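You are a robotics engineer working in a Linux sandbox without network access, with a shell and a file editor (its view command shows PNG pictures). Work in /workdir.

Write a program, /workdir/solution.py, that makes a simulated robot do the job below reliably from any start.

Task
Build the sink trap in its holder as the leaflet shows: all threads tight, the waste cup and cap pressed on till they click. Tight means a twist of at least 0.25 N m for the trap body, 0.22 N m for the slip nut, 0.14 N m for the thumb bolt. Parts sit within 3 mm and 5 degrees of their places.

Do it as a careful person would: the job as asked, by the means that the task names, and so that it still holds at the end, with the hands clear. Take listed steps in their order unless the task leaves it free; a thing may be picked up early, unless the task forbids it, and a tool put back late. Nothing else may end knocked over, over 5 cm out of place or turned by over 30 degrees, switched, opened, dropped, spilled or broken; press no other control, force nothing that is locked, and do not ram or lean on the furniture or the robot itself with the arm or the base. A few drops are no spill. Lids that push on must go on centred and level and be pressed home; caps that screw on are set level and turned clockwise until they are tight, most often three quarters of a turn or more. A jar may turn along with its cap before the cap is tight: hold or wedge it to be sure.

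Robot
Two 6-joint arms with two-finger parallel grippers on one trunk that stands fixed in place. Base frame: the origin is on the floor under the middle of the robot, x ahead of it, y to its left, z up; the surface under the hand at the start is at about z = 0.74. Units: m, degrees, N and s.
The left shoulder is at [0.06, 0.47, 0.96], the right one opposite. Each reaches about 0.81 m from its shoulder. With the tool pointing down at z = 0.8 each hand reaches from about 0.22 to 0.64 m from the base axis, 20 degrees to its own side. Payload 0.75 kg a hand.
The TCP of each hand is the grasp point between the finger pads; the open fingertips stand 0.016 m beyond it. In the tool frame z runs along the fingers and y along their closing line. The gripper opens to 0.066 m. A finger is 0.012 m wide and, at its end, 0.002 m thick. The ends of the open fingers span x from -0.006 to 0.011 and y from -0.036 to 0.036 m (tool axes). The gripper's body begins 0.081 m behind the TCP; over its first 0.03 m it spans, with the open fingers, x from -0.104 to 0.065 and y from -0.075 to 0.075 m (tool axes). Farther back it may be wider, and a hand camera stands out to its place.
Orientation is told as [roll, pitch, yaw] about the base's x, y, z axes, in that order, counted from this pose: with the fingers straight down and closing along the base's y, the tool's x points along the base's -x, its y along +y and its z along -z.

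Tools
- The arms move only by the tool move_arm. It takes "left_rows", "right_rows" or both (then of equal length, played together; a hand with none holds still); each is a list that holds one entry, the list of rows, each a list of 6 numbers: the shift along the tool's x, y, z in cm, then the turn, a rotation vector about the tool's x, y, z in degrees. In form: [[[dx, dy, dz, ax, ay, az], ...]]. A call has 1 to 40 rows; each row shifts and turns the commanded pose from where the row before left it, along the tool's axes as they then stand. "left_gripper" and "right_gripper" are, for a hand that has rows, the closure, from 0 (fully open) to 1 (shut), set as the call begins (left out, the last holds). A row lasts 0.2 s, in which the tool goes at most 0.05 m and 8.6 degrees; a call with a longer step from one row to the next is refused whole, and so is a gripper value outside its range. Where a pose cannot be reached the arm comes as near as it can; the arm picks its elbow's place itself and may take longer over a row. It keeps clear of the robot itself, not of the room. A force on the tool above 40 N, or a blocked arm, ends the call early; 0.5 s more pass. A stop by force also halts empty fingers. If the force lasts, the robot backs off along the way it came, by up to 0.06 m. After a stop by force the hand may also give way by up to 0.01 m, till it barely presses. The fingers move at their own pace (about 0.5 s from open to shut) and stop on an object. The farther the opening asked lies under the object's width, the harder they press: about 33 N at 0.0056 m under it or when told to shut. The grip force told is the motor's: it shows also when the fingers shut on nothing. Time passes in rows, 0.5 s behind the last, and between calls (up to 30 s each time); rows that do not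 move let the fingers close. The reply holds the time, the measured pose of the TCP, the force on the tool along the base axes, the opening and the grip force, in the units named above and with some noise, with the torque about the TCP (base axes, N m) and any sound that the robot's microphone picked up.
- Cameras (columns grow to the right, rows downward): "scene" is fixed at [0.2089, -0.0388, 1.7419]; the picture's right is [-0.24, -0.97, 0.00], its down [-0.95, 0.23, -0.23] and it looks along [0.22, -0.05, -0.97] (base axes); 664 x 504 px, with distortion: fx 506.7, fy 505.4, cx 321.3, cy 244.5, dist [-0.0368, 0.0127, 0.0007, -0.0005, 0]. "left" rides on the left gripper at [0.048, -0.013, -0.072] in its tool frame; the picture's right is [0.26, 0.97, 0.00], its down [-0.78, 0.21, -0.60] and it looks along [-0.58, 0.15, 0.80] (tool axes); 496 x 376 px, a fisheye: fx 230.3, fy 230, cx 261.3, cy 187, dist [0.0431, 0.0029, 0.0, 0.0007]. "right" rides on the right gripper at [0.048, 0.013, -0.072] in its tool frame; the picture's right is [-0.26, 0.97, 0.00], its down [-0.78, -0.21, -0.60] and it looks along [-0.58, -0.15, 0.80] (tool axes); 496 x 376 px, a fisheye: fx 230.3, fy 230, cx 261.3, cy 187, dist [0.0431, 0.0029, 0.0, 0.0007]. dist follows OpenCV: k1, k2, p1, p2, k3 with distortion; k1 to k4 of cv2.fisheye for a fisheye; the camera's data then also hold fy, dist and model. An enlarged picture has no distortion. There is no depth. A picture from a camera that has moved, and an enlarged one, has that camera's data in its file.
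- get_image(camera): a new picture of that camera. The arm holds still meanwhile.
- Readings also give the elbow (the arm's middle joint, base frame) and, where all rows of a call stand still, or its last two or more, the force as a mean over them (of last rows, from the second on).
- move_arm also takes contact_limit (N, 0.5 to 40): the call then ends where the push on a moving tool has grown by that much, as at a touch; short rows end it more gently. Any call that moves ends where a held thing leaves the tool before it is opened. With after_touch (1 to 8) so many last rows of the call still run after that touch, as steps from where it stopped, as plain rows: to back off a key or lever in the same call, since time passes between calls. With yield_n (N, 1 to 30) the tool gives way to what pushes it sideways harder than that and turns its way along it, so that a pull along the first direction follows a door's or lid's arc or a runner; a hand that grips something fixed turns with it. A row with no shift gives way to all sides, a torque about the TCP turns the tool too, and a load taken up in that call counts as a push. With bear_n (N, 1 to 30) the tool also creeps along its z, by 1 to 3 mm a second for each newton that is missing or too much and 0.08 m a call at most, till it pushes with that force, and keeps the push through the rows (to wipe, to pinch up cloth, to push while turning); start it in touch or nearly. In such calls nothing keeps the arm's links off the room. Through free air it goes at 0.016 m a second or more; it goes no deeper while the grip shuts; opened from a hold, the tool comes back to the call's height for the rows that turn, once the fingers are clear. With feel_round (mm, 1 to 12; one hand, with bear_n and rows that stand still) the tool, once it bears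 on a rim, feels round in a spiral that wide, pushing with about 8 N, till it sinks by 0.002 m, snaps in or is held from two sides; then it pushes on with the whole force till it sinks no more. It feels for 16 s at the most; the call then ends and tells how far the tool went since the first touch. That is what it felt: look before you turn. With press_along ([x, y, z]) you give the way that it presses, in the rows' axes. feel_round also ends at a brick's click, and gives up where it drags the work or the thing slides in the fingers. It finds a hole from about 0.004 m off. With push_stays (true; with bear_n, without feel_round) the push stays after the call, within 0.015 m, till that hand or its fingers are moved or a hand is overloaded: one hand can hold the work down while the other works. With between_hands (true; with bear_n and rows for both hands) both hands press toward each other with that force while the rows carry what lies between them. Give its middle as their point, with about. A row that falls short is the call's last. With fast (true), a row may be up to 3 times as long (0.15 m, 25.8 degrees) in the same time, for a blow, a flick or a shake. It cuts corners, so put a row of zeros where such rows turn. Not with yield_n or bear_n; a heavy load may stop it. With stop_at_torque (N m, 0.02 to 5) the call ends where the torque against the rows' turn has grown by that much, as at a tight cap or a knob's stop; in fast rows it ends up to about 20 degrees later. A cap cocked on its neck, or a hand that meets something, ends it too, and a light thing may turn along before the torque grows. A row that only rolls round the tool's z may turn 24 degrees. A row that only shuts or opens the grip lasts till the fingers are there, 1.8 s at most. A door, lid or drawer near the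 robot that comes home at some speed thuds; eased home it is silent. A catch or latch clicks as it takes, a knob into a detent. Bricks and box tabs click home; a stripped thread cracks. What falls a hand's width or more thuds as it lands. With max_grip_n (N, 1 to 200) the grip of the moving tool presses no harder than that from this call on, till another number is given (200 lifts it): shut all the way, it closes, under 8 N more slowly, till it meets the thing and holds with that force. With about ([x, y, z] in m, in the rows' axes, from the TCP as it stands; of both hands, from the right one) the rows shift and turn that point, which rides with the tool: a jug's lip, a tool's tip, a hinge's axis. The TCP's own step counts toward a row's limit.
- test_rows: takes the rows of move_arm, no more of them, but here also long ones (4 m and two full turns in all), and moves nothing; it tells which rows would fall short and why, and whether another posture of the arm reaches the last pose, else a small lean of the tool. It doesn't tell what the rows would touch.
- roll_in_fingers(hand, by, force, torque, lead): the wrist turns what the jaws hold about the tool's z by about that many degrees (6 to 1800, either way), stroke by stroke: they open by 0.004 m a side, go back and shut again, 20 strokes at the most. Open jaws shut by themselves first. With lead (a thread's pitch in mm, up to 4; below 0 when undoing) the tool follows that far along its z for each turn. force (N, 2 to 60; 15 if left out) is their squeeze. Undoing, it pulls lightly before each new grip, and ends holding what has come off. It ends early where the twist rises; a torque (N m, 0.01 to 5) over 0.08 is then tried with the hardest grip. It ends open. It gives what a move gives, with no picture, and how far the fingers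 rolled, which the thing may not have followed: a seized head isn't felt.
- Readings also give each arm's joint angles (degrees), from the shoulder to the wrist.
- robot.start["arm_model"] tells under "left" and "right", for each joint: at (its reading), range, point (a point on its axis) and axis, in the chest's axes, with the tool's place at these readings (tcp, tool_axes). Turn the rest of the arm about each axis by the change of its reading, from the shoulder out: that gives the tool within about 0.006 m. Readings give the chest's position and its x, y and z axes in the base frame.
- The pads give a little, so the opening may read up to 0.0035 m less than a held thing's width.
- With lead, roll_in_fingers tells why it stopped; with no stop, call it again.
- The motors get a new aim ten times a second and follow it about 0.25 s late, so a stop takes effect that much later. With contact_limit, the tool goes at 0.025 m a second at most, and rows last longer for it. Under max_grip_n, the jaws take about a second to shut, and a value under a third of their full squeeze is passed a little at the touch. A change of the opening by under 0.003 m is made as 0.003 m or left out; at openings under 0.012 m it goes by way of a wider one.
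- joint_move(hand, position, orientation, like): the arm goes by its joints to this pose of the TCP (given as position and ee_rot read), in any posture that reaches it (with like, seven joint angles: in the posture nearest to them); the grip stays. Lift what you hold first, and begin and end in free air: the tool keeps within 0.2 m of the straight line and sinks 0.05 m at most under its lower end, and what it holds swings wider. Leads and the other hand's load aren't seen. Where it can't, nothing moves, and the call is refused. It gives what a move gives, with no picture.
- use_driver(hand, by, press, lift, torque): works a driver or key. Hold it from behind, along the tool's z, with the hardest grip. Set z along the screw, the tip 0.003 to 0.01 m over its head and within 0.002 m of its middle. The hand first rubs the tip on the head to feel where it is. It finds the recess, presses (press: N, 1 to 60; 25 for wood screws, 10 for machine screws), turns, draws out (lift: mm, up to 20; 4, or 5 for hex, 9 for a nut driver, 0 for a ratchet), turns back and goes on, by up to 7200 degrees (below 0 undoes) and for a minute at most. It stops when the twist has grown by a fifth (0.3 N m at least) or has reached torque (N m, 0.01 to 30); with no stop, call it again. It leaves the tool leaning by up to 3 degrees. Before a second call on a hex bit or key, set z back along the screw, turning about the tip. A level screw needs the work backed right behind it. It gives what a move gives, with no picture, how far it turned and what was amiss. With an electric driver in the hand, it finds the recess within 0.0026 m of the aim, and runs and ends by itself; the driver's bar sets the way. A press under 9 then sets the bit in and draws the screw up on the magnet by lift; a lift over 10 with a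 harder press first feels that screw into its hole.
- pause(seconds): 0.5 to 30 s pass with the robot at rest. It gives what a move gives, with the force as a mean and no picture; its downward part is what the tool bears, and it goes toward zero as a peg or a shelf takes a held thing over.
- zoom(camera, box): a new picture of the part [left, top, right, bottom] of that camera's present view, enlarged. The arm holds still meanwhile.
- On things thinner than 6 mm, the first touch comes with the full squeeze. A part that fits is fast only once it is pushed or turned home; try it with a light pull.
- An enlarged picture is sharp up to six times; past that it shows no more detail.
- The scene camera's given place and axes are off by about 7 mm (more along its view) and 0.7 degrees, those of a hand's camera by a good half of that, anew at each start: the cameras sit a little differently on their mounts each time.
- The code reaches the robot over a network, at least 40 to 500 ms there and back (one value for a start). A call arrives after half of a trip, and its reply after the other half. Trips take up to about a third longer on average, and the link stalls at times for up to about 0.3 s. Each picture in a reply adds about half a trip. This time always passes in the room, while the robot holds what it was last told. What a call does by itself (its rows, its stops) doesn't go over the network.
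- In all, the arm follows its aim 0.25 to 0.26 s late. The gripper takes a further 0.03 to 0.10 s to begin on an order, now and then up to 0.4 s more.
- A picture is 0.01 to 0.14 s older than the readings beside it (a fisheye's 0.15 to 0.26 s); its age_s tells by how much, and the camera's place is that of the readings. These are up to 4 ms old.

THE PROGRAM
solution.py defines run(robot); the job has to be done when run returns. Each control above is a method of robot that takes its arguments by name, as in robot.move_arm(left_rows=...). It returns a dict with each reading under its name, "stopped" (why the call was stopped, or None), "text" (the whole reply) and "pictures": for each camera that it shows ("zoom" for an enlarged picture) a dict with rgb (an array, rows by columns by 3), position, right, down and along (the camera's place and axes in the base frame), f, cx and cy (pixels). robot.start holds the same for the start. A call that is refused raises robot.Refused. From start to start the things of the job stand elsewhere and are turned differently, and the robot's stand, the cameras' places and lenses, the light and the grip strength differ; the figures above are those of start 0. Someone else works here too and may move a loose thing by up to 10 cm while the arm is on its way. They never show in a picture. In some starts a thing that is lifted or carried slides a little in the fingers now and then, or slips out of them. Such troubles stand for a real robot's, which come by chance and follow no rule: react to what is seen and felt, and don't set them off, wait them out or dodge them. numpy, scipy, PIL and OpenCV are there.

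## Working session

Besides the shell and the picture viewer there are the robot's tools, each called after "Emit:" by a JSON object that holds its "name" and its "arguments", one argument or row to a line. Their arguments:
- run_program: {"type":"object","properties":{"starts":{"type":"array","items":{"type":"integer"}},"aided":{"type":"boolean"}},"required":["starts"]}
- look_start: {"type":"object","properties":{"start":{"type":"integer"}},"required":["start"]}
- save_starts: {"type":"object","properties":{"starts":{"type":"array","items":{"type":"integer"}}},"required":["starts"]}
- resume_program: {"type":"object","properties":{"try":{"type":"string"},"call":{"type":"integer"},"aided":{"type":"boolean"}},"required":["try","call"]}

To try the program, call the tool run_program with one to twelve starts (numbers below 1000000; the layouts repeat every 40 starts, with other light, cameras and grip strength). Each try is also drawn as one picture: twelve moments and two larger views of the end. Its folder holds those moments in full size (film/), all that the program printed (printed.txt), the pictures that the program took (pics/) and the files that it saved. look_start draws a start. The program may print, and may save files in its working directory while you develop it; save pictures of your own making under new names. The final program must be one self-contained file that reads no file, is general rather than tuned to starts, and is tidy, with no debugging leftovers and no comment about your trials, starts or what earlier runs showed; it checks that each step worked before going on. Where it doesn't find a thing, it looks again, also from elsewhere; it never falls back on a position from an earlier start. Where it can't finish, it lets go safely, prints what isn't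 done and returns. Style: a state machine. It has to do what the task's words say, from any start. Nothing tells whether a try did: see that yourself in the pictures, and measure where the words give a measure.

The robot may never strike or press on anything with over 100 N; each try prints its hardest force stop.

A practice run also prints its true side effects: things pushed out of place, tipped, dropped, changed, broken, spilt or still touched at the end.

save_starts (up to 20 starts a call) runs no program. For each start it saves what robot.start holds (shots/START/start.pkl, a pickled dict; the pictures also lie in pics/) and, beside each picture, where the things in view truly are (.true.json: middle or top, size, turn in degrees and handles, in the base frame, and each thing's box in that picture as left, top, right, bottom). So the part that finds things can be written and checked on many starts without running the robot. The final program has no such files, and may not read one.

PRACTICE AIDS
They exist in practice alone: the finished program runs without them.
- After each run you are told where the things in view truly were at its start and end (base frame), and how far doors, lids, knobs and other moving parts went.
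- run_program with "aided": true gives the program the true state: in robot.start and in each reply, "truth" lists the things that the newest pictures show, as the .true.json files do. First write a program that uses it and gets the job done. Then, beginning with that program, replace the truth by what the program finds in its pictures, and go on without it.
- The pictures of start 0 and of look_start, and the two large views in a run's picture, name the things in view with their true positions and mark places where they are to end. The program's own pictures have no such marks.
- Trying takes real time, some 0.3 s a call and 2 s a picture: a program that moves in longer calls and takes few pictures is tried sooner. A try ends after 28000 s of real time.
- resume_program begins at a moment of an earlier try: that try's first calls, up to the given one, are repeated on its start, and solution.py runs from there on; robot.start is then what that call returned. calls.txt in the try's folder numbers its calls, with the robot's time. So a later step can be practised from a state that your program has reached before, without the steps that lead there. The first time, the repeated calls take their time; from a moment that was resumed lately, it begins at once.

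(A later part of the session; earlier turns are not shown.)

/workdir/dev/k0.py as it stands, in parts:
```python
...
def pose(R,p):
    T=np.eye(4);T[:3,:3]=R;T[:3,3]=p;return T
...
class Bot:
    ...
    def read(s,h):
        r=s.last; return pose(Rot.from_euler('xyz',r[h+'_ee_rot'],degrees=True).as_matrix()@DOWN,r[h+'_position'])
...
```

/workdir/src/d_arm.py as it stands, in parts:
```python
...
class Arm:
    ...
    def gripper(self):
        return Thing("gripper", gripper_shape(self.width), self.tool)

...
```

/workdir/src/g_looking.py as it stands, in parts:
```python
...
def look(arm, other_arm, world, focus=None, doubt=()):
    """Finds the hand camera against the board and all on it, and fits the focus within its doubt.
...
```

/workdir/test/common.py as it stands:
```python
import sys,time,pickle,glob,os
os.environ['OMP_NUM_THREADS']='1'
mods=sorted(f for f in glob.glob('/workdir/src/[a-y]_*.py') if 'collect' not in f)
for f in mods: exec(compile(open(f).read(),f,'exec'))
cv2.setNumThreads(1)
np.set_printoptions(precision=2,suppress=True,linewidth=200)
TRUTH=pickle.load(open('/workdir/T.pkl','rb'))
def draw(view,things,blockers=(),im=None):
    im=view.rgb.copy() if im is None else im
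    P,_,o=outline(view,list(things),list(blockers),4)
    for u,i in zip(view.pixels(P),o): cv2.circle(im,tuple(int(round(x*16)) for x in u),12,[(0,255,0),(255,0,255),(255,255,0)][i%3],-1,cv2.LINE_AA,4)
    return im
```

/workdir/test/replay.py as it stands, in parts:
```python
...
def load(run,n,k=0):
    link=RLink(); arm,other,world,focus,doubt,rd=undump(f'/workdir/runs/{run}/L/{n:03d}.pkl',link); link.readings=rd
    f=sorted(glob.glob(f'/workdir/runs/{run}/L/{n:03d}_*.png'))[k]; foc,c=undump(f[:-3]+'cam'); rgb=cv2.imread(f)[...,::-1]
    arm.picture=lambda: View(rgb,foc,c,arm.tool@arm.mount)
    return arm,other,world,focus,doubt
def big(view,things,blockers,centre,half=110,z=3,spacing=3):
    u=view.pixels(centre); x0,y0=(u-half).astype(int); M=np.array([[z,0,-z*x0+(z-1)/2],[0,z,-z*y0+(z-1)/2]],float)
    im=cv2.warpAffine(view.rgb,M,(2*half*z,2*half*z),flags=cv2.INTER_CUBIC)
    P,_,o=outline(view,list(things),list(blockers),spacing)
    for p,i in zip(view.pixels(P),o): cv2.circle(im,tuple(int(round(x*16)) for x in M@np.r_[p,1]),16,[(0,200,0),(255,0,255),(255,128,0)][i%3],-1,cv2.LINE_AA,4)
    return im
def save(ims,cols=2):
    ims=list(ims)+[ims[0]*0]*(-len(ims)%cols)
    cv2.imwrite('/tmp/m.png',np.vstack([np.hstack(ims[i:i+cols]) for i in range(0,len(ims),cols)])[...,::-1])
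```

```bash
cd /workdir; cat src/i_hands.py
```

```text
# ------------------------------------------------------------------------------------------- hands

EMPTY_WIDTH = 0.8 * MM
HOVER = 30  # mm over the trap's mouth at which a part arrives
NUDGES = np.array([(0, 0), (0, 0), (1, 0), (-1, 0), (0, 1), (0, -1)]) * 1.2 * MM
THREAD_PUSH = np.r_[0, 0, 0, -3 * UP]
TURN_STEP = 7 * DEG
PRESS_FORCES = (8, 14, 20, 25, 30)


@dataclass
class Progress:
    """What has happened so far to the part that is being put in."""
    sounds_before: int
    setbacks: int = 0
    searches: int = 0
    replans: int = 0
    stagings: int = 0
    turned: float = 0.0
    tight: bool = False
    pokes: int = 0


class Hands:
    """The moves that the steps are made of."""

    def __init__(self, link, world):
        self.link, self.world = link, world
        self.arms = [Arm(link, side) for side in SHOULDERS]
        self.planner = Planner(world, self.arms)
        self.parkings = {arm.side: parking(arm, View.of(link.robot.start["pictures"]["scene"]).eye)
                         for arm in self.arms}

    # Getting about and looking

    def other(self, arm):
        return self.arms[1 - self.arms.index(arm)]

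    def go(self, arm, tool, **grip):
        arm.travel(self.planner.route(arm, arm.solve(tool)), **grip)

    def park(self, arm, out_of_sight=False):
        posture = self.parkings[arm.side][out_of_sight]
        if abs(arm.joints - posture).max() > 5 * DEG:
            arm.travel(self.planner.route(arm, posture))

    def look(self, arm, focus=None, doubt=()):
        return look(arm, self.other(arm), self.world, focus, doubt)

    def look_at_trap(self, arm, focus=None, doubt=()):
        fit = self.look(arm, focus, doubt)
        if fit.quality([thing for thing in (self.world.holder, *self.world.trap) if thing is not focus]) < POOR_FIT:
            raise Setback("the trap is not where it was")
        return fit

    def face(self, point, distances, arms):
        """Brings one of the arms' cameras over a point, with the other arm out of the way. Gives that arm."""
        arm, tool = self.planner.viewpoint(point, distances, arms)
        self.park(self.other(arm))
        self.go(arm, tool, **({} if arm.load else {"opening": FULL_OPENING}))
        return arm

    def take_bearings(self, arm, scatter):
        """A first look at the holder and the board, from a safe distance."""
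        point = self.world.holder.pose[:3, 3] + np.r_[RANDOM.normal(0, scatter, 2), 0]
        self.face(point + UP * (self.world.top_near(point) - point[2]) / 2, (0.13, 0.17, 0.21), [arm])
        if not (arm.calibrated or arm.load):
            arm.calibrate()
        self.look_at_trap(arm)

    def release(self, arm, opening):
        arm.let_go(opening)
        arm.load = None
        arm.glide(self.planner.way_out(arm), free=False)

    def get_clear(self):
        """Opens the hands that carry nothing and draws them back from the work, the upper one first."""
        for arm in sorted(self.arms, key=lambda arm: -arm.pad[2]):
            if arm.load and arm.width > EMPTY_WIDTH:
                arm.glide(self.planner.way_out(arm), free=False)
            elif arm.load or arm.pad[2] < self.world.top_near(arm.pad) + 20 * MM:
                self.release(arm, min(arm.width + 16 * MM, FULL_OPENING))
        self.world.steadied = False

    def examine(self, arm, part):
        """Looks up to three times for the part in the trap; `arm` may be looking at it already.

        Gives whether it sits right, and its pose, which is None if it is not there.
        """
        world, known, seen = self.world, self.world.in_trap(part), None
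        level, yaw = (world.levels[part.name], yaw_of(known.pose)) if known else (part.seat * MM, 0.0)
        try:
            for attempt, doubt in enumerate(((2, 1, 2), (5, 2, 4), (10, 4, 8))):
                world.put_in_trap(part, level, yaw)
                thing = world.in_trap(part)
                if attempt or not arm:
                    point = part.middle(thing.pose)[:3, 3] + RANDOM.normal(0, 8 * MM, 3)
                    arm = self.face(point, (0.07, 0.1, 0.13), self.arms)
                fit = self.look_at_trap(arm, thing, doubt)
                if fit.quality([thing]) > (FAIR_FIT if known else GOOD_FIT):
                    seen = thing.pose
                    if part.sits_right(inverse(world.axis(but=thing)) @ seen, level):
                        known, yaw = thing, yaw_of(seen)
                        return True, seen
            known = None
            return False, seen
        finally:
            world.take_from_trap(part)
            if known:
                world.put_in_trap(part, level, yaw)

    # Carrying

    def check_load(self, arm, view, least_fit=FAIR_FIT):
        if arm.width < EMPTY_WIDTH:
            raise Setback("it has left the fingers")
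        if fit_load(view, arm, self.world) < least_fit:
            raise Setback("it does not sit in the fingers as it should")

    def close_in(self, arm, tool):
        """Brings the open fingers round what they are to hold."""
        arm.settle(backed(tool, 12 * MM), 1.5 * MM, tries=3)
        arm.settle(tool, MM, tries=4, free=False)

    def lift(self, arm, thing, grip):
        """Shuts the fingers on a loose part and lifts it."""
        arm.squeeze(0, rows=5)
        if not grip.holds(arm.width):
            raise Setback(f"the fingers closed to {arm.width / MM:.0f} mm on it")
        arm.load = Thing(thing.name, thing.shape, inverse(arm.tool) @ self.world.loose.pop(thing.name).pose)
        arm.glide(self.planner.way_out(arm))
        self.check_load(arm, arm.picture())

    def put_down(self, arm, part, rest):
        self.go(arm, raised(rest, 35 * MM) @ inverse(arm.load.pose))
        for height in (12 * MM, -0.5 * MM):
            self.check_load(arm, self.look(arm).view, least_fit=0)
            arm.settle(raised(rest, height) @ inverse(arm.load.pose), 1.2 * MM, tries=3, free=height > 0)
        self.world.loose[part.name] = Thing(part.name, part.shape, self.world.rested(part, arm.carried().pose, 15))
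        self.release(arm, min(arm.width + 16 * MM, FULL_OPENING))

    def align(self, arm, goal, tolerance):
        """Moves and looks in turn till the load is seen to be at its goal, which each look renews."""
        for _ in range(3):
            arm.settle(goal(), tolerance, tries=3)
            self.check_load(arm, self.look_at_trap(arm).view)
            if arm.miss(goal()) < 2 * tolerance:
                break
        arm.settle(goal(), tolerance, tries=4)

    def sinks_to(self, arm, tool):
        """Lowers the load, and tells whether it got there."""
        for _ in range(3):
            arm.glide(tool, step=4 * MM, free=False)
            if arm.pad[2] - apply(tool, PAD)[2] < 2.7 * MM:
                return True
        return False

    def enter(self, arm, part, spin):
        """Brings the load over the trap and lowers it as far as it goes without force."""
        def tool(level, nudge=(0, 0)):
            return shift(*nudge) @ self.world.axis() @ shift(z=level * MM) @ rz(spin) @ inverse(arm.load.pose)

        self.go(arm, tool(part.mouth + HOVER))
        self.align(arm, partial(tool, part.mouth + HOVER), 4 * MM)
        self.align(arm, partial(tool, part.mouth + 12), 1.5 * MM)
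        for nudge in NUDGES:
            self.align(arm, partial(tool, part.mouth + 4, nudge), 0.7 * MM)
            levels = np.arange(part.mouth - 5, part.entry + 1.5, -12)
            if all(self.sinks_to(arm, tool(level, nudge)) for level in levels):
                self.sinks_to(arm, tool(part.entry, nudge))
                return
        raise Setback("it does not go in")

    # Pressing and screwing

    def clicked(self, progress):
        return any("snap" in sound or "click" in sound for sound in self.link.sounds[progress.sounds_before:])

    def press(self, arm, progress):
        """Pushes down harder and harder till the part clicks or the fingers slide."""
        height = arm.pad[2]
        for force in PRESS_FORCES:
            if self.clicked(progress) or height - arm.pad[2] > 9 * MM:
                break
            arm.push_down(force)

    def reach_in(self, arm, tool, opening):
        """Brings the fingers to a pose on the trap, which each look renews."""
        self.go(arm, backed(tool(), STAND_OFF), opening=opening)
        self.look_at_trap(arm)
        arm.glide(backed(tool(), 28 * MM))
        self.look_at_trap(arm)
        self.close_in(arm, tool())

    def poke(self, part, progress):
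        """Presses a part that sits loosely in the trap home with the fingertips."""
        def tool():
            return self.world.axis() @ shift(z=part.entry * MM + 4 * MM) @ held

        ways = [(arm, held) for arm in self.arms for held in grasps(part, part.poke)]
        costs = [self.planner.entering_costs(arm, part, held[None], part.poke.width * MM) for arm, held in ways]
        best = np.argmin([cost.min() for _, cost in costs])
        (arm, held), (spins, cost) = ways[best], costs[best]
        held = rz(spins[cost.argmin()]) @ held
        self.park(self.other(arm))
        self.reach_in(arm, tool, part.poke.width * MM)
        arm.glide(raised(tool(), -6 * MM), free=False)
        self.press(arm, progress)
        progress.pokes += 1
        arm.send([arm.aim_for(arm.joints)] * 3)
        arm.glide(raised(tool(), 8 * MM), free=False)
        self.release(arm, FULL_OPENING)
        return arm

    def start_thread(self, arm, part, progress):
        """Gives the part that the fingers hold on its thread a first turn."""
        axis, turns = self.world.axis(), np.arange(6) * TURN_STEP
        arm.push_down(3)
        arm.follow(arm.solve(axis @ rz(-turns) @ inverse(axis) @ arm.tool), wrench=THREAD_PUSH)
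        self.run_down(part, progress, turns[-1])

    def steady(self, arm, held):
        """Takes hold of the waste cup, so that it cannot turn."""
        self.reach_in(arm, lambda: self.world.axis() @ held, FULL_OPENING)
        arm.squeeze(0, rows=5)
        self.world.steadied = True
        if not PARTS["waste cup"].grips[1].holds(arm.width):
            raise Setback("the helping hand has no hold on the waste cup")

    def run_down(self, part, progress, turn):
        """Notes that a part went farther down its thread."""
        progress.turned += turn
        share = min(progress.turned / (part.turns * 2 * np.pi), 1)
        yaw = yaw_of(self.world.in_trap(part).pose) - turn
        self.world.put_in_trap(part, (part.entry + (part.seat - part.entry) * share) * MM, yaw)

    def tighten(self, part, sweep, progress):
        """Turns a part clockwise, stroke by stroke, till its twist has grown well beyond tight.

        The joints' friction shows in the twist, so the first stroke learns it at each heading. While the
        thread runs free the grip is so light that it would slip; near the end the hand turns by steps.
        """
        arm, grip = sweep.arm, part.grips[0]
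        turns = np.linspace(0, sweep.span, int(sweep.span / TURN_STEP) + 2)
        friction, end = np.full(len(turns), 0.1), part.turns * 2 * np.pi

        def tool(turn=0.0):
            level = self.world.axis() @ shift(z=self.world.levels[part.name])
            return level @ grip.tool(sweep.start - turn, sweep.pitch, sweep.flip)

        def stroke(stops, force):
            """Gives the twist beyond friction at each stop, and the last stop reached."""
            path, twists = arm.solve(tool(turns)), []
            arm.squeeze(0, force, rows=5)
            if not grip.holds(arm.width):
                raise Setback(f"the fingers closed to {arm.width / MM:.0f} mm on it")
            for last, stop in zip((0, *stops), stops):
                arm.follow(path[last + 1:stop + 1], wrench=THREAD_PUSH)
                twists.append(arm.twist_felt - friction[stop])
                if is_tight(twists, part.tight):
                    break
            arm.let_go(grip.opening)
            self.run_down(part, progress, turns[stop])
            return twists, stop

        self.reach_in(arm, tool, grip.opening)
        every, careful, limit = list(range(1, len(turns))), False, progress.turned + end + 4 * np.pi
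        for count in range(100):
            learning = count == 0 and progress.turned < end / 2
            careful |= progress.turned + sweep.span > end
            stepping = careful or learning
            twists, stop = stroke(every if stepping else every[-1:], 200 if stepping else 3 * part.tight / grip.width / MM)
            progress.tight = is_tight(twists, part.tight)
            if progress.tight or progress.turned > limit:
                break
            if learning:
                friction[1:] += twists
            careful |= not learning and twists[-1] > 0.5 * part.tight
            arm.follow(arm.solve(raised(tool(turns[stop - 1::-1]), 2 * MM)))
            if count % 2 == 0:
                self.look_at_trap(arm, self.world.in_trap(part), (0.2, 0.4, 1.0))
            arm.settle(tool(), 1.2 * MM, tries=3, free=False)
        self.release(arm, grip.opening)


def is_tight(twists, tight):
    """Whether the twist has gone well beyond tight, or has stayed beyond it while the fingers slip."""
    return twists[-1] > 1.3 * tight + 0.04 or (len(twists) > 2 and min(twists[-3:]) > tight)
```

```bash
cd /workdir; cat src/j_job.py src/z_dev.py; cat test/replay.py; cat mont.py
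```

```text
# --------------------------------------------------------------------------------------------- job

MOST_SETBACKS = 9  # for one part


class Job:
    """The state machine. Each state is a method that returns the next one, or None at the end."""

    def __init__(self, robot):
        self.link, self.world = Link(robot), World()
        self.hands = Hands(self.link, self.world)
        self.planner = self.hands.planner
        self.todo, self.progress = list(STEPS), Progress(0)
        self.board_found = False
        self.pick = None
        self.arm = None  # the one that last worked at the trap and still looks at it

    @property
    def part(self):
        return self.todo[0]

    def run(self, state):
        while state:
            try:
                state = state()
            except (Setback, ValueError, cv2.error) as setback:
                print(f"{self.part.name if self.todo else 'at the end'}: {setback}")
                self.progress.setbacks += 1
                state = self.recover if self.progress.setbacks <= MOST_SETBACKS and self.todo else self.give_up

    def prepare(self):
        """Takes both arms off the board, and finds how their cameras sit."""
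        for arm in self.hands.arms:
            arm.jump(self.hands.parkings[arm.side][0])
            arm.calibrate()
        return self.survey

    def survey(self):
        """Finds the board, the holder, the leaflet and the loose parts with the scene camera."""
        world, area = self.world, self.search_area()
        for arm in self.hands.arms:
            if self.board_found:
                self.hands.park(arm, out_of_sight=True)
            else:
                arm.travel([self.hands.parkings[arm.side][1]])
        if not self.board_found:
            size = View.of(self.link.robot.start["pictures"]["scene"]).size
            world.board.pose = blue_board(self.link.zoom("scene", (0, 0, *size)))
        corners = np.array([(x, y, z) for z, x, y in product((0, 0.08), area[:, 0], area[::-1, 1])])
        view = stitched_view(self.link, apply(world.board.pose, corners))
        locate_board(view, world, anew=not self.board_found)
        locate_holder(view, world)
        if not self.board_found:
            locate_leaflet(view, world)
        self.board_found = True
        for name, thing in list(world.loose.items()):
            if fit_loose(view, world, PARTS[name], thing.pose, [world.holder, *world.trap])[1] < FAIR_FIT + 0.1:
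                del world.loose[name]
        find_parts(view, world, self.unplaced(), area)
        world.sort_rings()
        return self.plan

    def search_area(self):
        return WORK_AREA + np.array([(-0.02, -0.08), (0.02, 0.08)]) * min(self.progress.searches, 2)

    def unplaced(self):
        elsewhere = [thing.name for thing in (*self.world.trap, *(arm.load for arm in self.hands.arms if arm.load))]
        return [part for part in self.todo if part.name not in elsewhere]

    def search(self):
        """Looks for the part with the hands' cameras, all over the table."""
        area = self.search_area()
        self.progress.searches += 1
        for y, x in product(np.linspace(*area[:, 1], 9)[1::2], np.linspace(*area[:, 0], 5)[1::2]):
            spot = np.array([x, y]) + RANDOM.normal(0, 15 * MM, 2)
            with suppress(Setback):
                arm = self.hands.face(apply(self.world.board.pose, np.r_[spot, 0]), (0.14, 0.2, 0.26), self.hands.arms)
                near = np.clip(spot + [(-0.16,), (0.16,)], *area)
                find_parts(arm.picture(), self.world, [self.part], near, [arm.gripper()])
            if self.part.name in self.world.loose:
                return self.plan
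        raise Setback("it is nowhere to be seen")

    def plan(self):
        """Decides how to go on with the part."""
        for arm in self.hands.arms:
            if not arm.has_bearings:
                self.hands.take_bearings(arm, 10 * MM * self.progress.setbacks)
        if self.pick and self.pick.arm.load:
            return self.insert if self.progress.setbacks % 2 and self.pick.rest is None else self.stage
        if self.part.name not in self.world.loose:
            return self.inspect
        self.pick = self.planner.pick(self.part, 1.5 * self.progress.setbacks, self.progress.stagings)
        return self.take

    def take(self):
        """Homes in on the part, grips it and lifts it."""
        part, pick, arm = self.part, self.pick, self.pick.arm
        thing, held = self.world.loose[part.name], inverse(pick.pose) @ pick.tool
        thing.pose, self.arm = pick.pose, None
        self.hands.park(self.hands.other(arm))
        self.hands.go(arm, backed(pick.tool, STAND_OFF), opening=pick.grip.opening)
        for doubt, distance in (((8, 3), 28 * MM), ((3, 1.5), None)):
            if self.hands.look(arm, thing, doubt).quality([thing]) < FAIR_FIT:
                raise Setback("it is not where it was")
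            if not part.sides:
                thing.pose = spun_like(thing.pose, pick.pose)
            change = twist_between(pick.tool, thing.pose @ held)
            if (norm(change[:3]) > 9 * DEG or norm(change[3:]) > 10 * MM) and self.progress.replans < 3:
                self.progress.replans += 1
                arm.glide(backed(pick.tool, STAND_OFF))
                return self.plan
            if distance:
                arm.glide(backed(thing.pose @ held, distance))
        self.hands.close_in(arm, thing.pose @ held)
        self.hands.lift(arm, thing, pick.grip)
        return self.insert if pick.rest is None else self.stage

    def stage(self):
        """Puts the part down where it can be taken in a better way."""
        arm = self.pick.arm
        cost, rest = self.planner.put_down(arm, self.part, [] if self.pick.rest is None else [self.pick.rest])
        if not np.isfinite(cost):
            cost, rest = self.planner.put_down(arm, self.part, self.planner.rests(self.part))
        if not np.isfinite(cost):
            raise Setback("there is no place to put it down")
        self.hands.park(self.hands.other(arm))
        self.hands.put_down(arm, self.part, rest)
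        self.progress.stagings += 1
        if self.progress.stagings > 3:
            raise Setback("it has been put down too often")
        return self.plan

    def insert(self):
        """Brings the part into the trap; a thread gets its first turn and a push fit its push."""
        part, arm = self.part, self.pick.arm
        spins, costs = self.planner.entering_costs(arm, part, inverse(arm.load.pose)[None], arm.width)
        if not np.isfinite(costs.min()):
            return self.stage
        self.hands.park(self.hands.other(arm))
        self.hands.enter(arm, part, spins[costs.argmin()])
        level = part.seat if part.joining in ("set", "drop") else part.entry
        self.world.put_in_trap(part, level * MM, yaw_of(arm.carried().pose))
        arm.load, self.progress.turned = None, 0.0
        if part.joining == "screw":
            self.hands.start_thread(arm, part, self.progress)
        elif part.joining == "press":
            self.hands.press(arm, self.progress)
        self.hands.release(arm, self.pick.grip.opening)
        self.arm = arm
        return self.inspect

    def inspect(self):
        """Looks how the part sits in the trap, and decides what is left to do with it."""
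        part, world, progress = self.part, self.world, self.progress
        was_put_in, arm, self.arm = world.in_trap(part), self.arm, None
        sits_right, pose = self.hands.examine(arm, part)
        if pose is None and not was_put_in:
            return self.search
        if pose is None:
            raise Setback("it is not in the trap")
        if not sits_right:
            world.loose[part.name] = Thing(part.name, part.shape, pose)
            raise Setback("it does not sit right")
        home = pose[2, 3] - BOARD_TOP < (part.entry + part.seat) / 2 * MM
        if part.joining == "screw" and not progress.tight:
            return self.screw
        if part.joining == "press" and not (self.hands.clicked(progress) or (home and progress.pokes > 1)):
            return self.press
        print(f"{part.name}: done")
        self.todo.pop(0)
        self.progress = Progress(len(self.link.sounds))
        if not self.todo:
            return self.finish
        return self.plan if self.part.name in world.loose else self.survey

    def screw(self):
        part, hands = self.part, self.hands
        if part.steadied:
            sweep, helper, held = self.planner.steadying(part)
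            hands.park(sweep.arm)
            hands.steady(helper, held)
        else:
            sweep = min((self.planner.sweep(arm, part) for arm in hands.arms), key=lambda sweep: sweep.cost)
            hands.park(hands.other(sweep.arm))
        hands.tighten(part, sweep, self.progress)
        if part.steadied:
            hands.release(helper, FULL_OPENING)
            self.world.steadied = False
        if not self.progress.tight:
            raise Setback("it does not get tight")
        self.arm = sweep.arm
        return self.inspect

    def press(self):
        self.arm = self.hands.poke(self.part, self.progress)
        if not self.hands.clicked(self.progress):
            raise Setback("it does not click")
        return self.inspect

    def recover(self):
        """Brings the hands into free air and begins again with a look at everything."""
        self.arm = None
        self.hands.get_clear()
        return self.survey

    def finish(self):
        for arm in self.hands.arms:
            self.hands.park(arm)
        print("The sink trap is built.")

    def give_up(self):
        """Puts down what a hand holds, gets clear and says what is left."""
        for action in (self.hands.get_clear, self.unload, *(partial(self.hands.park, arm) for arm in self.hands.arms)):
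            with suppress(Setback, ValueError):
                action()
        print("Not done:", ", ".join(part.name for part in self.todo) or "taking the arms back")

    def unload(self):
        if self.pick and self.pick.arm.load:
            self.stage()


def run(robot):
    job = Job(robot)
    job.run(job.prepare)
# ---- development logging (not part of the final program)
import pickle, time, os, io, sys, traceback
np.set_printoptions(precision=1, suppress=True, linewidth=220, sign=' ')
cv2.setNumThreads(1)
DEV = dict(calls=0, pics=0, looks=0, job=None, truth={})
_print = print
def log(*a):
    with open('out.txt', 'a') as f: f.write(' '.join(str(x) for x in a) + '\n')
def print(*a): log('##', *a); 'done' in str(a) or _print(*a)
class _P(pickle.Pickler):
    def persistent_id(s, o):
        if isinstance(o, Link): return ('link', '')
        if isinstance(o, Part): return ('part', o.name)
        if isinstance(o, (Shape, type)):
            for k, v in globals().items():
                if v is o: return ('g', k)
def dump(o, f):
    with open(f, 'wb') as h: _P(h).dump(o)
def undump(f, link=None):
    class U(pickle.Unpickler):
        def persistent_load(s, p): return link if p[0] == 'link' else PARTS[p[1]] if p[0] == 'part' else globals()[p[1]]
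    return U(open(f, 'rb')).load()
def wrap_(cls, name):
    def deco(fn):
        old = getattr(cls, name) if cls else globals()[name]
        new = lambda *a, **k: fn(old, *a, **k)
        new.__name__ = name
        setattr(cls, name, new) if cls else globals().__setitem__(name, new)
    return deco
def clock(): return round(DEV['job'].link.readings['clock'], 1)
@wrap_(Link, 'call')
def _(old, s, control, **k):
    DEV['calls'] += 1; n = len(s.sounds); r = old(s, control, **k)
    for t in r.get('truth') or []: DEV['truth'].setdefault(t['name'], [])
    for name in {t['name'] for t in r.get('truth') or []}: DEV['truth'][name] = [t for t in r['truth'] if t['name'] == name]
    if s.sounds[n:]: log('   SOUND', DEV['calls'], s.sounds[n:])
    if r.get('stopped') or 'out of reach' in r['text']: log('   STOP', DEV['calls'], control, [l for l in r['text'].split('\n') if not l.startswith(('clock', 'left_', 'right_', 'chest'))])
    return r
def truth_err(w, thing):
    T = DEV['truth']; n = 'sealing ring' if 'ring' in thing.name else thing.name
    if n not in T or 'holder0' not in DEV: return ''
    m = apply(inverse(w.board.pose), apply(thing.pose, np.array([.0147 * (n == 'trap body'), 0, PARTS[thing.name].height / 2]))) + DEV['holder0']
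    t = min(T[n], key=lambda t: norm(m - t['centre']))
    return f"err{(m - t['centre']) * 1e3} tilt {tilt_of(thing.pose) / DEG:.0f}/{t.get('tilt')}"
@wrap_(None, 'look')
def _(old, arm, other, world, focus=None, doubt=()):
    DEV['looks'] += 1; n = DEV['looks']; t0 = time.process_time(); T0 = arm.tool; f0 = focus.pose if focus else None
    dump((arm, other, world, focus, doubt, {k: v for k, v in arm.link.readings.items() if k not in ('pictures', 'truth')}), f'L/{n:03d}.pkl')
    try: fit = old(arm, other, world, focus, doubt)
    except Setback: log(f'  look{n} FAILED'); sketch(n, DEV['view'], arm, other, world); raise
    d = twist_between(T0, arm.tool); st = [t for t in (world.holder, *world.trap) if t is not focus]
    log(f'  look{n} {arm.side[0]} q{fit.quality():.2f} st{fit.quality(st):.2f} d{norm(d[:3]) / DEG:.1f}° {d[3:] * 1e3}', f'focus{fit.quality([focus]):.2f} {(focus.pose - f0)[:3, 3] * 1e3} {norm(twist_between(f0, focus.pose)[:3]) / DEG:.0f}° {truth_err(world, focus)}' if focus else '', f'{time.process_time() - t0:.1f}s')
    sketch(n, fit.view, arm, other, world); return fit
@wrap_(Arm, 'picture')
def _(old, s):
    v = DEV['view'] = old(s); DEV['pics'] += 1; cv2.imwrite(f"L/{DEV['looks']:03d}_{DEV['pics']:03d}.png", v.rgb[..., ::-1]); dump((v.focal, v.centre), f"L/{DEV['looks']:03d}_{DEV['pics']:03d}.cam"); return v
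def sketch(n, view, arm, other, world):
    im = view.rgb.copy(); things = [world.board, world.holder, *world.trap, *world.loose.values()] + ([arm.carried()] if arm.load else [])
    P, _, o = outline(view, things, [arm.gripper(), other.gripper()], 5)
    for u, i in zip(view.pixels(P), o): cv2.circle(im, tuple(int(round(x * 16)) for x in u), 12, [(0, 255, 0), (255, 0, 255), (255, 255, 0)][i % 3], -1, cv2.LINE_AA, 4)
    cv2.imwrite(f'L/d{n}.jpg', im[..., ::-1])
@wrap_(None, 'fit_load')
def _(old, view, arm, world):
    p = arm.load.pose; q = old(view, arm, world); d = twist_between(p @ shift(z=0), arm.load.pose)
    log(f'   load q{q:.2f} w{arm.width * 1e3:.1f} {d[:3] / DEG} {d[3:] * 1e3} {truth_err(world, arm.carried())}'); sketch(f"{DEV['looks']}_{DEV['pics']}", view, arm, DEV['job'].hands.other(arm), world); return q
@wrap_(Arm, 'glide')
def _(old, s, goal, *a, **k):
    old(s, goal, *a, **k); log(f'    glide#{DEV["calls"]} z{(s.pad[2] - BOARD_TOP) * 1e3:.1f} {(s.pad - apply(goal, PAD)) * 1e3} {norm(twist_between(s.tool, goal)[:3]) / DEG:.1f}° F{np.array(s.reading("ft_force"))}')
@wrap_(Arm, 'travel')
def _(old, s, stops, **k):
    old(s, stops, **k); log(f'    travel#{DEV["calls"]} {s.side[0]} {len(stops)} to{np.degrees(stops[-1]).round()} off{np.degrees(s.joints - stops[-1])}')
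@wrap_(Arm, 'squeeze')
def _(old, s, *a, **k):
    old(s, *a, **k); log(f'    squeeze#{DEV["calls"]} w{s.width * 1e3:.1f} gf{s.reading("grip_force")}')
@wrap_(Arm, 'push_down')
def _(old, s, force, **k):
    old(s, force, **k); log(f'    push#{DEV["calls"]} {force} pad{(s.pad - DEV["job"].world.axis()[:3, 3]) * 1e3} F{np.array(s.reading("ft_force"))} w{s.width * 1e3:.1f}')
@wrap_(Hands, 'run_down')
def _(old, s, part, progress, turn):
    old(s, part, progress, turn); t = DEV['truth'].get(part.name, [{}])[0]
    log(f'   stroke#{DEV["calls"]} t{clock()} turned {progress.turned / DEG:.0f} Mz', ' '.join(DEV.pop('mz', [])), 'truth', t.get('yaw'), t.get('centre', [0] * 3)[2])
@wrap_(Arm, 'follow')
def _(old, s, path, free=True, wrench=None, **k):
    old(s, path, free, wrench, **k)
    if wrench is not None: DEV.setdefault('mz', []).append(f'{s.twist_felt * 100:.0f}')
@wrap_(Planner, 'pick')
def _(old, s, part, *a):
    k = old(s, part, *a); h = inverse(k.pose) @ k.tool
    log(f'  pick {k.arm.side} {(np.pi - tilt_of(h)) / DEG:.0f}{"f" * int(h[2, 0] > 0)} cost {k.cost:.1f} at {k.pose[:3, 3] * 1e3} tilt {tilt_of(k.pose) / DEG:.0f}', '' if k.rest is None else f'rest {k.rest[:3, 3] * 1e3} {tilt_of(k.rest) / DEG:.0f}'); return k
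@wrap_(Hands, 'tighten')
def _(old, s, part, sw, progress):
    log(f'  sweep {sw.arm.side} {sw.pitch / DEG:.0f} {sw.flip / DEG:.0f} start {sw.start / DEG:.0f} span {sw.span / DEG:.0f} cost {sw.cost:.1f}'); old(s, part, sw, progress)
@wrap_(Part, 'sits_right')
def _(old, s, pose, level):
    r = old(s, pose, level); log(f'  sits {r} {pose[:3, 3] * 1e3} level {level * 1e3:.1f} tilt {tilt_of(pose) / DEG:.1f}'); return r
@wrap_(None, 'stitched_view')
def _(old, *a):
    v = old(*a); dump((v.rgb, v.focal, v.centre, v.pose), f'L/scene{DEV["calls"]}.pkl'); return v
def state_(name):
    @wrap_(Job, name)
    def _(old, s):
        if name in ('plan', 'screw', 'insert', 'recover', 'inspect'): dump((s, DEV['calls'], DEV['looks'], DEV['pics'], DEV.get('holder0'), name), f'L/job{DEV["calls"]}.pkl')
        if len(STEPS) - len(s.todo) >= STOP_AFTER or time.time() - DEV['t0'] > 60 * MINUTES: log('DEV STOP'); return None
        log(f'{name} [{s.part.name if s.todo else ""}] call {DEV["calls"]} t{clock()} real {time.time() - DEV["t0"]:.0f} cpu {time.process_time():.0f}')
        try: r = old(s)
        except Setback: raise
        except Exception: log(traceback.format_exc()); raise
        if name == 'survey':
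            for p in s.todo: log('   ', p.name, truth_err(s.world, s.world.loose[p.name]) if p.name in s.world.loose else 'MISSING')
        return r
for n in 'prepare survey search plan take stage insert inspect screw press recover finish give_up'.split(): state_(n)
def run(robot):
    os.makedirs('L', exist_ok=True); DEV['t0'] = time.time()
    if RESUME:
        link = Link(robot); job, DEV['calls'], DEV['looks'], DEV['pics'], h0, name = undump(RESUME, link); DEV['job'] = job
        if h0 is not None: DEV['holder0'] = h0
        return job.run(getattr(job, name))
    for t in robot.start.get('truth') or []:
        DEV['truth'].setdefault(t['name'], []).append(t)
        if t['name'] == 'trap holder': DEV['holder0'] = np.array([t['centre'][0], t['centre'][1], BOARD_TOP])
    job = DEV['job'] = Job(robot); job.run(job.prepare)
    log('END', clock(), 'real', round(time.time() - DEV['t0']))
exec(open('/workdir/test/common.py').read())
class RLink:
    def __init__(s): s.readings=None; s.sounds=[]
def undump(f,link=None):
    class U(pickle.Unpickler):
        def persistent_load(s,p): return link if p[0]=='link' else PARTS[p[1]] if p[0]=='part' else globals()[p[1]]
    return U(open(f,'rb')).load()
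def load(run,n,k=0):
    link=RLink(); arm,other,world,focus,doubt,rd=undump(f'/workdir/runs/{run}/L/{n:03d}.pkl',link); link.readings=rd
    f=sorted(glob.glob(f'/workdir/runs/{run}/L/{n:03d}_*.png'))[k]; foc,c=undump(f[:-3]+'cam'); rgb=cv2.imread(f)[...,::-1]
    arm.picture=lambda: View(rgb,foc,c,arm.tool@arm.mount)
    return arm,other,world,focus,doubt
def big(view,things,blockers,centre,half=110,z=3,spacing=3):
    u=view.pixels(centre); x0,y0=(u-half).astype(int); M=np.array([[z,0,-z*x0+(z-1)/2],[0,z,-z*y0+(z-1)/2]],float)
    im=cv2.warpAffine(view.rgb,M,(2*half*z,2*half*z),flags=cv2.INTER_CUBIC)
    P,_,o=outline(view,list(things),list(blockers),spacing)
    for p,i in zip(view.pixels(P),o): cv2.circle(im,tuple(int(round(x*16)) for x in M@np.r_[p,1]),16,[(0,200,0),(255,0,255),(255,128,0)][i%3],-1,cv2.LINE_AA,4)
    return im
def save(ims,cols=2):
    ims=list(ims)+[ims[0]*0]*(-len(ims)%cols)
    cv2.imwrite('/tmp/m.png',np.vstack([np.hstack(ims[i:i+cols]) for i in range(0,len(ims),cols)])[...,::-1])
import sys
from PIL import Image, ImageDraw
def mont(files,out,cols=2,scale=1.0,label=True):
    ims=[Image.open(f).convert('RGB') for f in files]
    ims=[m.resize((int(m.width*scale),int(m.height*scale)),Image.LANCZOS) for m in ims]
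    W=max(m.width for m in ims);H=max(m.height for m in ims)
    rows=(len(ims)+cols-1)//cols
    o=Image.new('RGB',(W*cols,H*rows))
    for i,m in enumerate(ims):
        o.paste(m,((i%cols)*W,(i//cols)*H))
        if label: ImageDraw.Draw(o).text(((i%cols)*W+3,(i//cols)*H+3),files[i].split('/')[-1],fill=(255,255,0))
    o.save(out)
if __name__=='__main__':
    mont(sys.argv[3:],'/tmp/m.png',int(sys.argv[1]),float(sys.argv[2]))
```

```bash
cd /workdir; ls runs | tail -12
```

```text
031_start61
031_start62
031_start71
032_start0
032_start4
032_start7
033_start0
033_start14
033_start2
033_start26
033_start4
033_start7
```

```bash
cd /workdir; f=runs/033_start4/out.txt; n=$(grep -n "upper sealing ring\]" $f | head -1 | cut -d: -f1); sed -n "$n,\$p" $f | head -120 | cut -c1-190
```

```text
plan [upper sealing ring] call 441 t872.5 real 1859 cpu 51
  pick right 36 cost 0.1 at [ 459.9 -140.3  755.5] tilt 0 
take [upper sealing ring] call 441 t872.5 real 1859 cpu 51
    travel#442 r 2 to[ 56.  31. 101. -51.  38.  96.] off[-0.   0.5 -0.3  0.4  0.2 -0.1]
  look67 r q0.72 st0.73 d0.3° [ 0.8 -0.3 -0.9] focus0.82 [ 0.9 -0.2 -0.2] 0° err[ 0.9 -0.1  0.2] tilt 0/0 0.5s
    glide#444 z35.5 [ 1.9 -0.7 -0.3] 0.5° F[ 0.2  0.9 -1.1]
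  look68 r q0.76 st0.70 d0.1° [-0.1  0.1 -0.3] focus0.82 [ 0.3 -0.1 -0.2] 0° err[ 1.2 -0.2 -0. ] tilt 0/0 0.4s
    glide#446 z21.7 [-0.  -1.5 -1. ] 0.3° F[-1.9 -2.2 -0.9]
    glide#447 z23.6 [ 1.1  1.3  0.9] 0.2° F[-1.9 -1.7  1.1]
    glide#448 z24.5 [ 1.9  2.1  1.8] 0.6° F[ 2.1  1.5 -0.7]
    glide#449 z12.1 [-1.2 -0.3 -0.8] 0.5° F[-0.1 -0.9  3.6]
    glide#450 z13.1 [ 0.3  0.2  0.1] 0.2° F[ 0.   0.  -0.5]
    squeeze#451 w2.6 gf30.0
    glide#452 z47.1 [ 2.1 -0.3  1.1] 0.5° F[ 1.1  2.   0. ]
   load q0.86 w2.6 [ 3.2 -4.3 -0.6] [-1.3 -0.1 -1.6] err[ 2.3 -0.5  0.1] tilt 6/5
insert [upper sealing ring] call 453 t895.5 real 1881 cpu 52
    travel#454 r 2 to[ 45.  36.  52.  10.  61. -12.] off[ 0.1 -0.1  0.6 -0.  -0.3 -0.1]
  look69 r q0.74 st0.71 d0.4° [-0.2  0.4  1.4]  0.4s
   load q0.69 w2.6 [-0.  -0.3  0.1] [ 0.2 -0.1  0.1] err[ 0.5 -0.3  0.7] tilt 0/1
    glide#456 z224.3 [-0.1 -0.5 -5.1] 0.2° F[-1.1 -2.3 -2.3]
    glide#457 z227.6 [-0.4 -0.3 -1.8] 0.2° F[-3.9 -3.6 -2.3]
  look70 r q0.76 st0.74 d0.1° [-0.2  0.1  0.1]  0.3s
   load q0.70 w2.6 [-0.1 -0.1  0.1] [ 0.1 -0.   0. ] err[ 1.3  0.6  1.2] tilt 0/0
    glide#459 z222.7 [ 0.9  0.6  1.5] 0.2° F[ 2.   1.3  0.9]
    glide#460 z220.1 [-0.4  0.1 -1.1] 0.3° F[ 0.5  1.1  0.3]
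    glide#461 z220.0 [-1.4 -0.3 -1.2] 0.2° F[-2.4 -2.7 -1.8]
  look71 r q0.75 st0.72 d0.1° [ 0.1  0.2 -0.4]  0.2s
   load q0.65 w2.6 [-0.   0.2  0. ] [ 0.1  0.1  0.1] err[ 0.8  0.   1.1] tilt 0/0
    glide#463 z221.6 [ 0.4  1.   0. ] 0.2° F[ 4.8  4.2  1.6]
    glide#464 z221.2 [-0.6 -0.2 -0.3] 0.2° F[ 2.4  2.4  0.6]
  look72 r q0.76 st0.74 d0.1° [ 0.1 -0.   0.2]  0.2s
   load q0.72 w2.6 [-0.1  0.   0. ] [-0. -0.  0.] err[ 1.3 -0.3  1. ] tilt 1/1
    glide#466 z224.1 [-1.5  0.7  1.6] 0.2° F[-2.1 -3.2 -2.8]
    glide#467 z223.2 [-0.2 -0.4  0.8] 0.2° F[-3.4 -3.1 -1.9]
  look73 r q0.75 st0.72 d0.1° [-0.1 -0.2 -0.2]  0.3s
   load q0.72 w2.6 [-0.   0.2  0.1] [ 0.1 -0.  -0. ] err[ 1.2  0.2  0.4] tilt 1/1
    glide#469 z222.8 [-0.7  1.1  0.6] 0.3° F[-0.4  0.5 -0.6]
    glide#470 z222.7 [ 1.1  0.5  0.5] 0.4° F[ 4.1  3.7  1.4]
    glide#471 z221.5 [ 0.6  0.1 -0.7] 0.3° F[ 1.6  2.6 -0.1]
    glide#472 z218.0 [ 0.2 -0.9 -1.2] 0.2° F[-3.2 -3.1 -1.1]
    glide#474 z273.2 [ 0.7 -1.3  2.1] 0.1° F[ 0.8 -0.2 -0.1]
inspect [upper sealing ring] call 474 t931.3 real 1925 cpu 55
  look74 r q0.79 st0.78 d0.1° [ 0.3  0.2  0. ] focus0.85 [-1.9 -0.   2.4] 2° err[-0.1 -0.5  0.9] tilt 2/4 0.3s
  sits False [ -0.1   1.4 212.2] level 209.4 tilt 1.8
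    travel#476 r 1 to[ 50.  27.  63. -12.  60.  25.] off[-0.2  0.  -0.1  0.3  0.2 -0.2]
  look75 r q0.80 st0.78 d0.2° [ 0.2  0.2  0.1] focus0.84 [-0.1  2.   2.4] 2° err[ 0.   0.1  0.5] tilt 3/4 0.5s
  sits False [   0.6    1.5  211.8] level 209.4 tilt 2.1
    travel#478 r 1 to[ 52.  26.  65. -13.  60.  27.] off[-0.1  0.2 -0.4  0.1  0.  -0.3]
  look76 r q0.81 st0.79 d0.1° [ 0.1 -0.1 -0.1] focus0.84 [ 0.8  1.7  2.1] 2° err[ 0.3  0.4  0.2] tilt 3/4 0.3s
  sits False [   1.1    1.4  211.5] level 209.4 tilt 2.2
## upper sealing ring: it does not sit right
recover [upper sealing ring] call 479 t938.5 real 1933 cpu 56
survey [upper sealing ring] call 479 t938.5 real 1933 cpu 56
    travel#480 r 1 to[ -9.  -9. 106.   2.  73. -10.] off[ 0.3 -0.3 -0.   0.1 -0.5  0.3]
    upper sealing ring err[ 0.3  0.4  0.2] tilt 3/4
    waste strainer err[ 0.5 -0.2  0.8] tilt 19/17
    thumb bolt err[-0.5 -1.6 -0.4] tilt 90/90
    waste cap err[ 0.1  0.1 -0.1] tilt 0/0
plan [upper sealing ring] call 489 t944.6 real 1946 cpu 58
  pick left 44 cost 0.6 at [502.9 -14.8 959.3] tilt 3 
take [upper sealing ring] call 489 t944.6 real 1946 cpu 58
    travel#490 l 1 to[-38.  26.  73. -27.  42.  44.] off[ 0.3 -0.   0.2 -0.2  0.6  0. ]
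  look77 l q0.84 st0.82 d0.2° [ 0.2 -0.   0.8] focus0.85 [-0.2 -1.3  1. ] 0° err[ 0.2 -0.9  1.2] tilt 3/4 0.3s
    glide#492 z239.4 [-0.4 -0.2  0.5] 0.2° F[ 1.  -0.9 -0.1]
  look78 l q0.82 st0.80 d0.1° [ 0.1 -0.5  0.2] focus0.84 [ 0.2 -0.1  0.6] 0° err[ 0.4 -1.   1.8] tilt 3/4 0.4s
    glide#494 z227.2 [-0.3 -1.1 -1.4] 0.2° F[ 2.6 -2.   0.6]
    glide#495 z219.1 [-0.5 -0.1 -1. ] 0.2° F[ 0.1  0.6 -0.3]
    squeeze#496 w3.0 gf30.9
    glide#497 z251.8 [-1.3  0.5 -2.6] 0.4° F[-2.5  1.7 -2.2]
   load q0.86 w3.0 [ 2.4  0.2 -0.8] [-0.1 -0.9 -3.1] err[ 0.3 -1.9  2.6] tilt 1/2
insert [upper sealing ring] call 498 t966.2 real 1964 cpu 59
stage [upper sealing ring] call 498 t966.2 real 1964 cpu 59
## upper sealing ring: there is no place to put it down
recover [upper sealing ring] call 498 t966.2 real 1964 cpu 59
    glide#499 z260.1 [-0.4  0.1 -1.7] 0.2° F[-0.9  0.4 -0.5]
survey [upper sealing ring] call 499 t968.7 real 1966 cpu 59
    travel#500 l 1 to[  9.  -9. 106.  -2.  73.  10.] off[-0.4  0.1 -0.4  0.1 -0.4 -0.3]
    upper sealing ring MISSING
    waste strainer err[ 0.5 -0.2  0.8] tilt 19/17
    thumb bolt err[-0.5 -1.6 -0.4] tilt 90/90
    waste cap err[ 0.1  0.1 -0.1] tilt 0/0
plan [upper sealing ring] call 509 t973.9 real 1983 cpu 61
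stage [upper sealing ring] call 509 t973.9 real 1983 cpu 61
## upper sealing ring: there is no place to put it down
recover [upper sealing ring] call 509 t973.9 real 1983 cpu 61
    glide#510 z287.9 [ 0.8  1.1  1.1] 0.3° F[ 0.5 -0.5  0.1]
survey [upper sealing ring] call 510 t980.4 real 1986 cpu 61
    upper sealing ring MISSING
    waste strainer err[ 0.5 -0.2  0.8] tilt 19/17
    thumb bolt err[-0.5 -1.6 -0.4] tilt 90/90
    waste cap err[ 0.1  0.1 -0.1] tilt 0/0
plan [upper sealing ring] call 519 t980.4 real 1998 cpu 63
insert [upper sealing ring] call 519 t980.4 real 1998 cpu 63
stage [upper sealing ring] call 519 t980.4 real 1998 cpu 63
## upper sealing ring: there is no place to put it down
recover [upper sealing ring] call 519 t980.4 real 1998 cpu 63
    glide#520 z299.0 [ 0.8  0.9  1.1] 0.5° F[ 0.5  0.3 -0.5]
survey [upper sealing ring] call 520 t987.5 real 2000 cpu 63
    upper sealing ring MISSING
    waste strainer err[ 0.5 -0.2  0.8] tilt 19/17
    thumb bolt err[-0.5 -1.6 -0.4] tilt 90/90
    waste cap err[ 0.1  0.1 -0.1] tilt 0/0
plan [upper sealing ring] call 529 t987.5 real 2011 cpu 65
stage [upper sealing ring] call 529 t987.5 real 2011 cpu 65
## upper sealing ring: there is no place to put it down
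recover [upper sealing ring] call 529 t987.5 real 2011 cpu 65
    glide#530 z307.5 [ 0.1  0.1 -1.5] 0.1° F[-2.  -0.7 -2.9]
survey [upper sealing ring] call 530 t994.1 real 2013 cpu 65
    travel#531 l 1 to[  9.  -9. 106.  -2.  73.  10.] off[ 0.2  0.4 -0.2  0.  -0.   0.1]
    upper sealing ring MISSING
    waste strainer err[ 0.5 -0.2  0.8] tilt 19/17
    thumb bolt err[-0.5 -1.6 -0.4] tilt 90/90
    waste cap err[ 0.1  0.1 -0.1] tilt 0/0
plan [upper sealing ring] call 540 t996.3 real 2028 cpu 67
insert [upper sealing ring] call 540 t996.3 real 2028 cpu 67
stage [upper sealing ring] call 540 t996.3 real 2028 cpu 67
## upper sealing ring: there is no place to put it down
recover [upper sealing ring] call 540 t996.3 real 2028 cpu 67
    glide#541 z285.4 [-0.7  0.4  2.1] 0.4° F[-0.1 -0.2  0.7]
survey [upper sealing ring] call 541 t1002.9 real 2030 cpu 67
```

```bash
cd /workdir; cat test/common.py; cat > /tmp/v.py <<'E'
exec(open('/workdir/test/replay.py').read())
ims=[]
for n in (74,75,77,78):
    arm,other,world,focus,doubt=load('033_start4',n)
    fit=look(arm,other,world,focus,doubt)
    ims.append(big(fit.view,[*world.trap[-2:]]+([focus] if focus not in world.trap else []),[arm.gripper()],focus.pose[:3,3],half=80,z=3,spacing=12))
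save(ims)
E
python3 /tmp/v.py
```

```text
import sys,time,pickle,glob,os
os.environ['OMP_NUM_THREADS']='1'
mods=sorted(f for f in glob.glob('/workdir/src/[a-y]_*.py') if 'collect' not in f)
for f in mods: exec(compile(open(f).read(),f,'exec'))
cv2.setNumThreads(1)
np.set_printoptions(precision=2,suppress=True,linewidth=200)
TRUTH=pickle.load(open('/workdir/T.pkl','rb'))
def draw(view,things,blockers=(),im=None):
    im=view.rgb.copy() if im is None else im
    P,_,o=outline(view,list(things),list(blockers),4)
    for u,i in zip(view.pixels(P),o): cv2.circle(im,tuple(int(round(x*16)) for x in u),12,[(0,255,0),(255,0,255),(255,255,0)][i%3],-1,cv2.LINE_AA,4)
    return im
```

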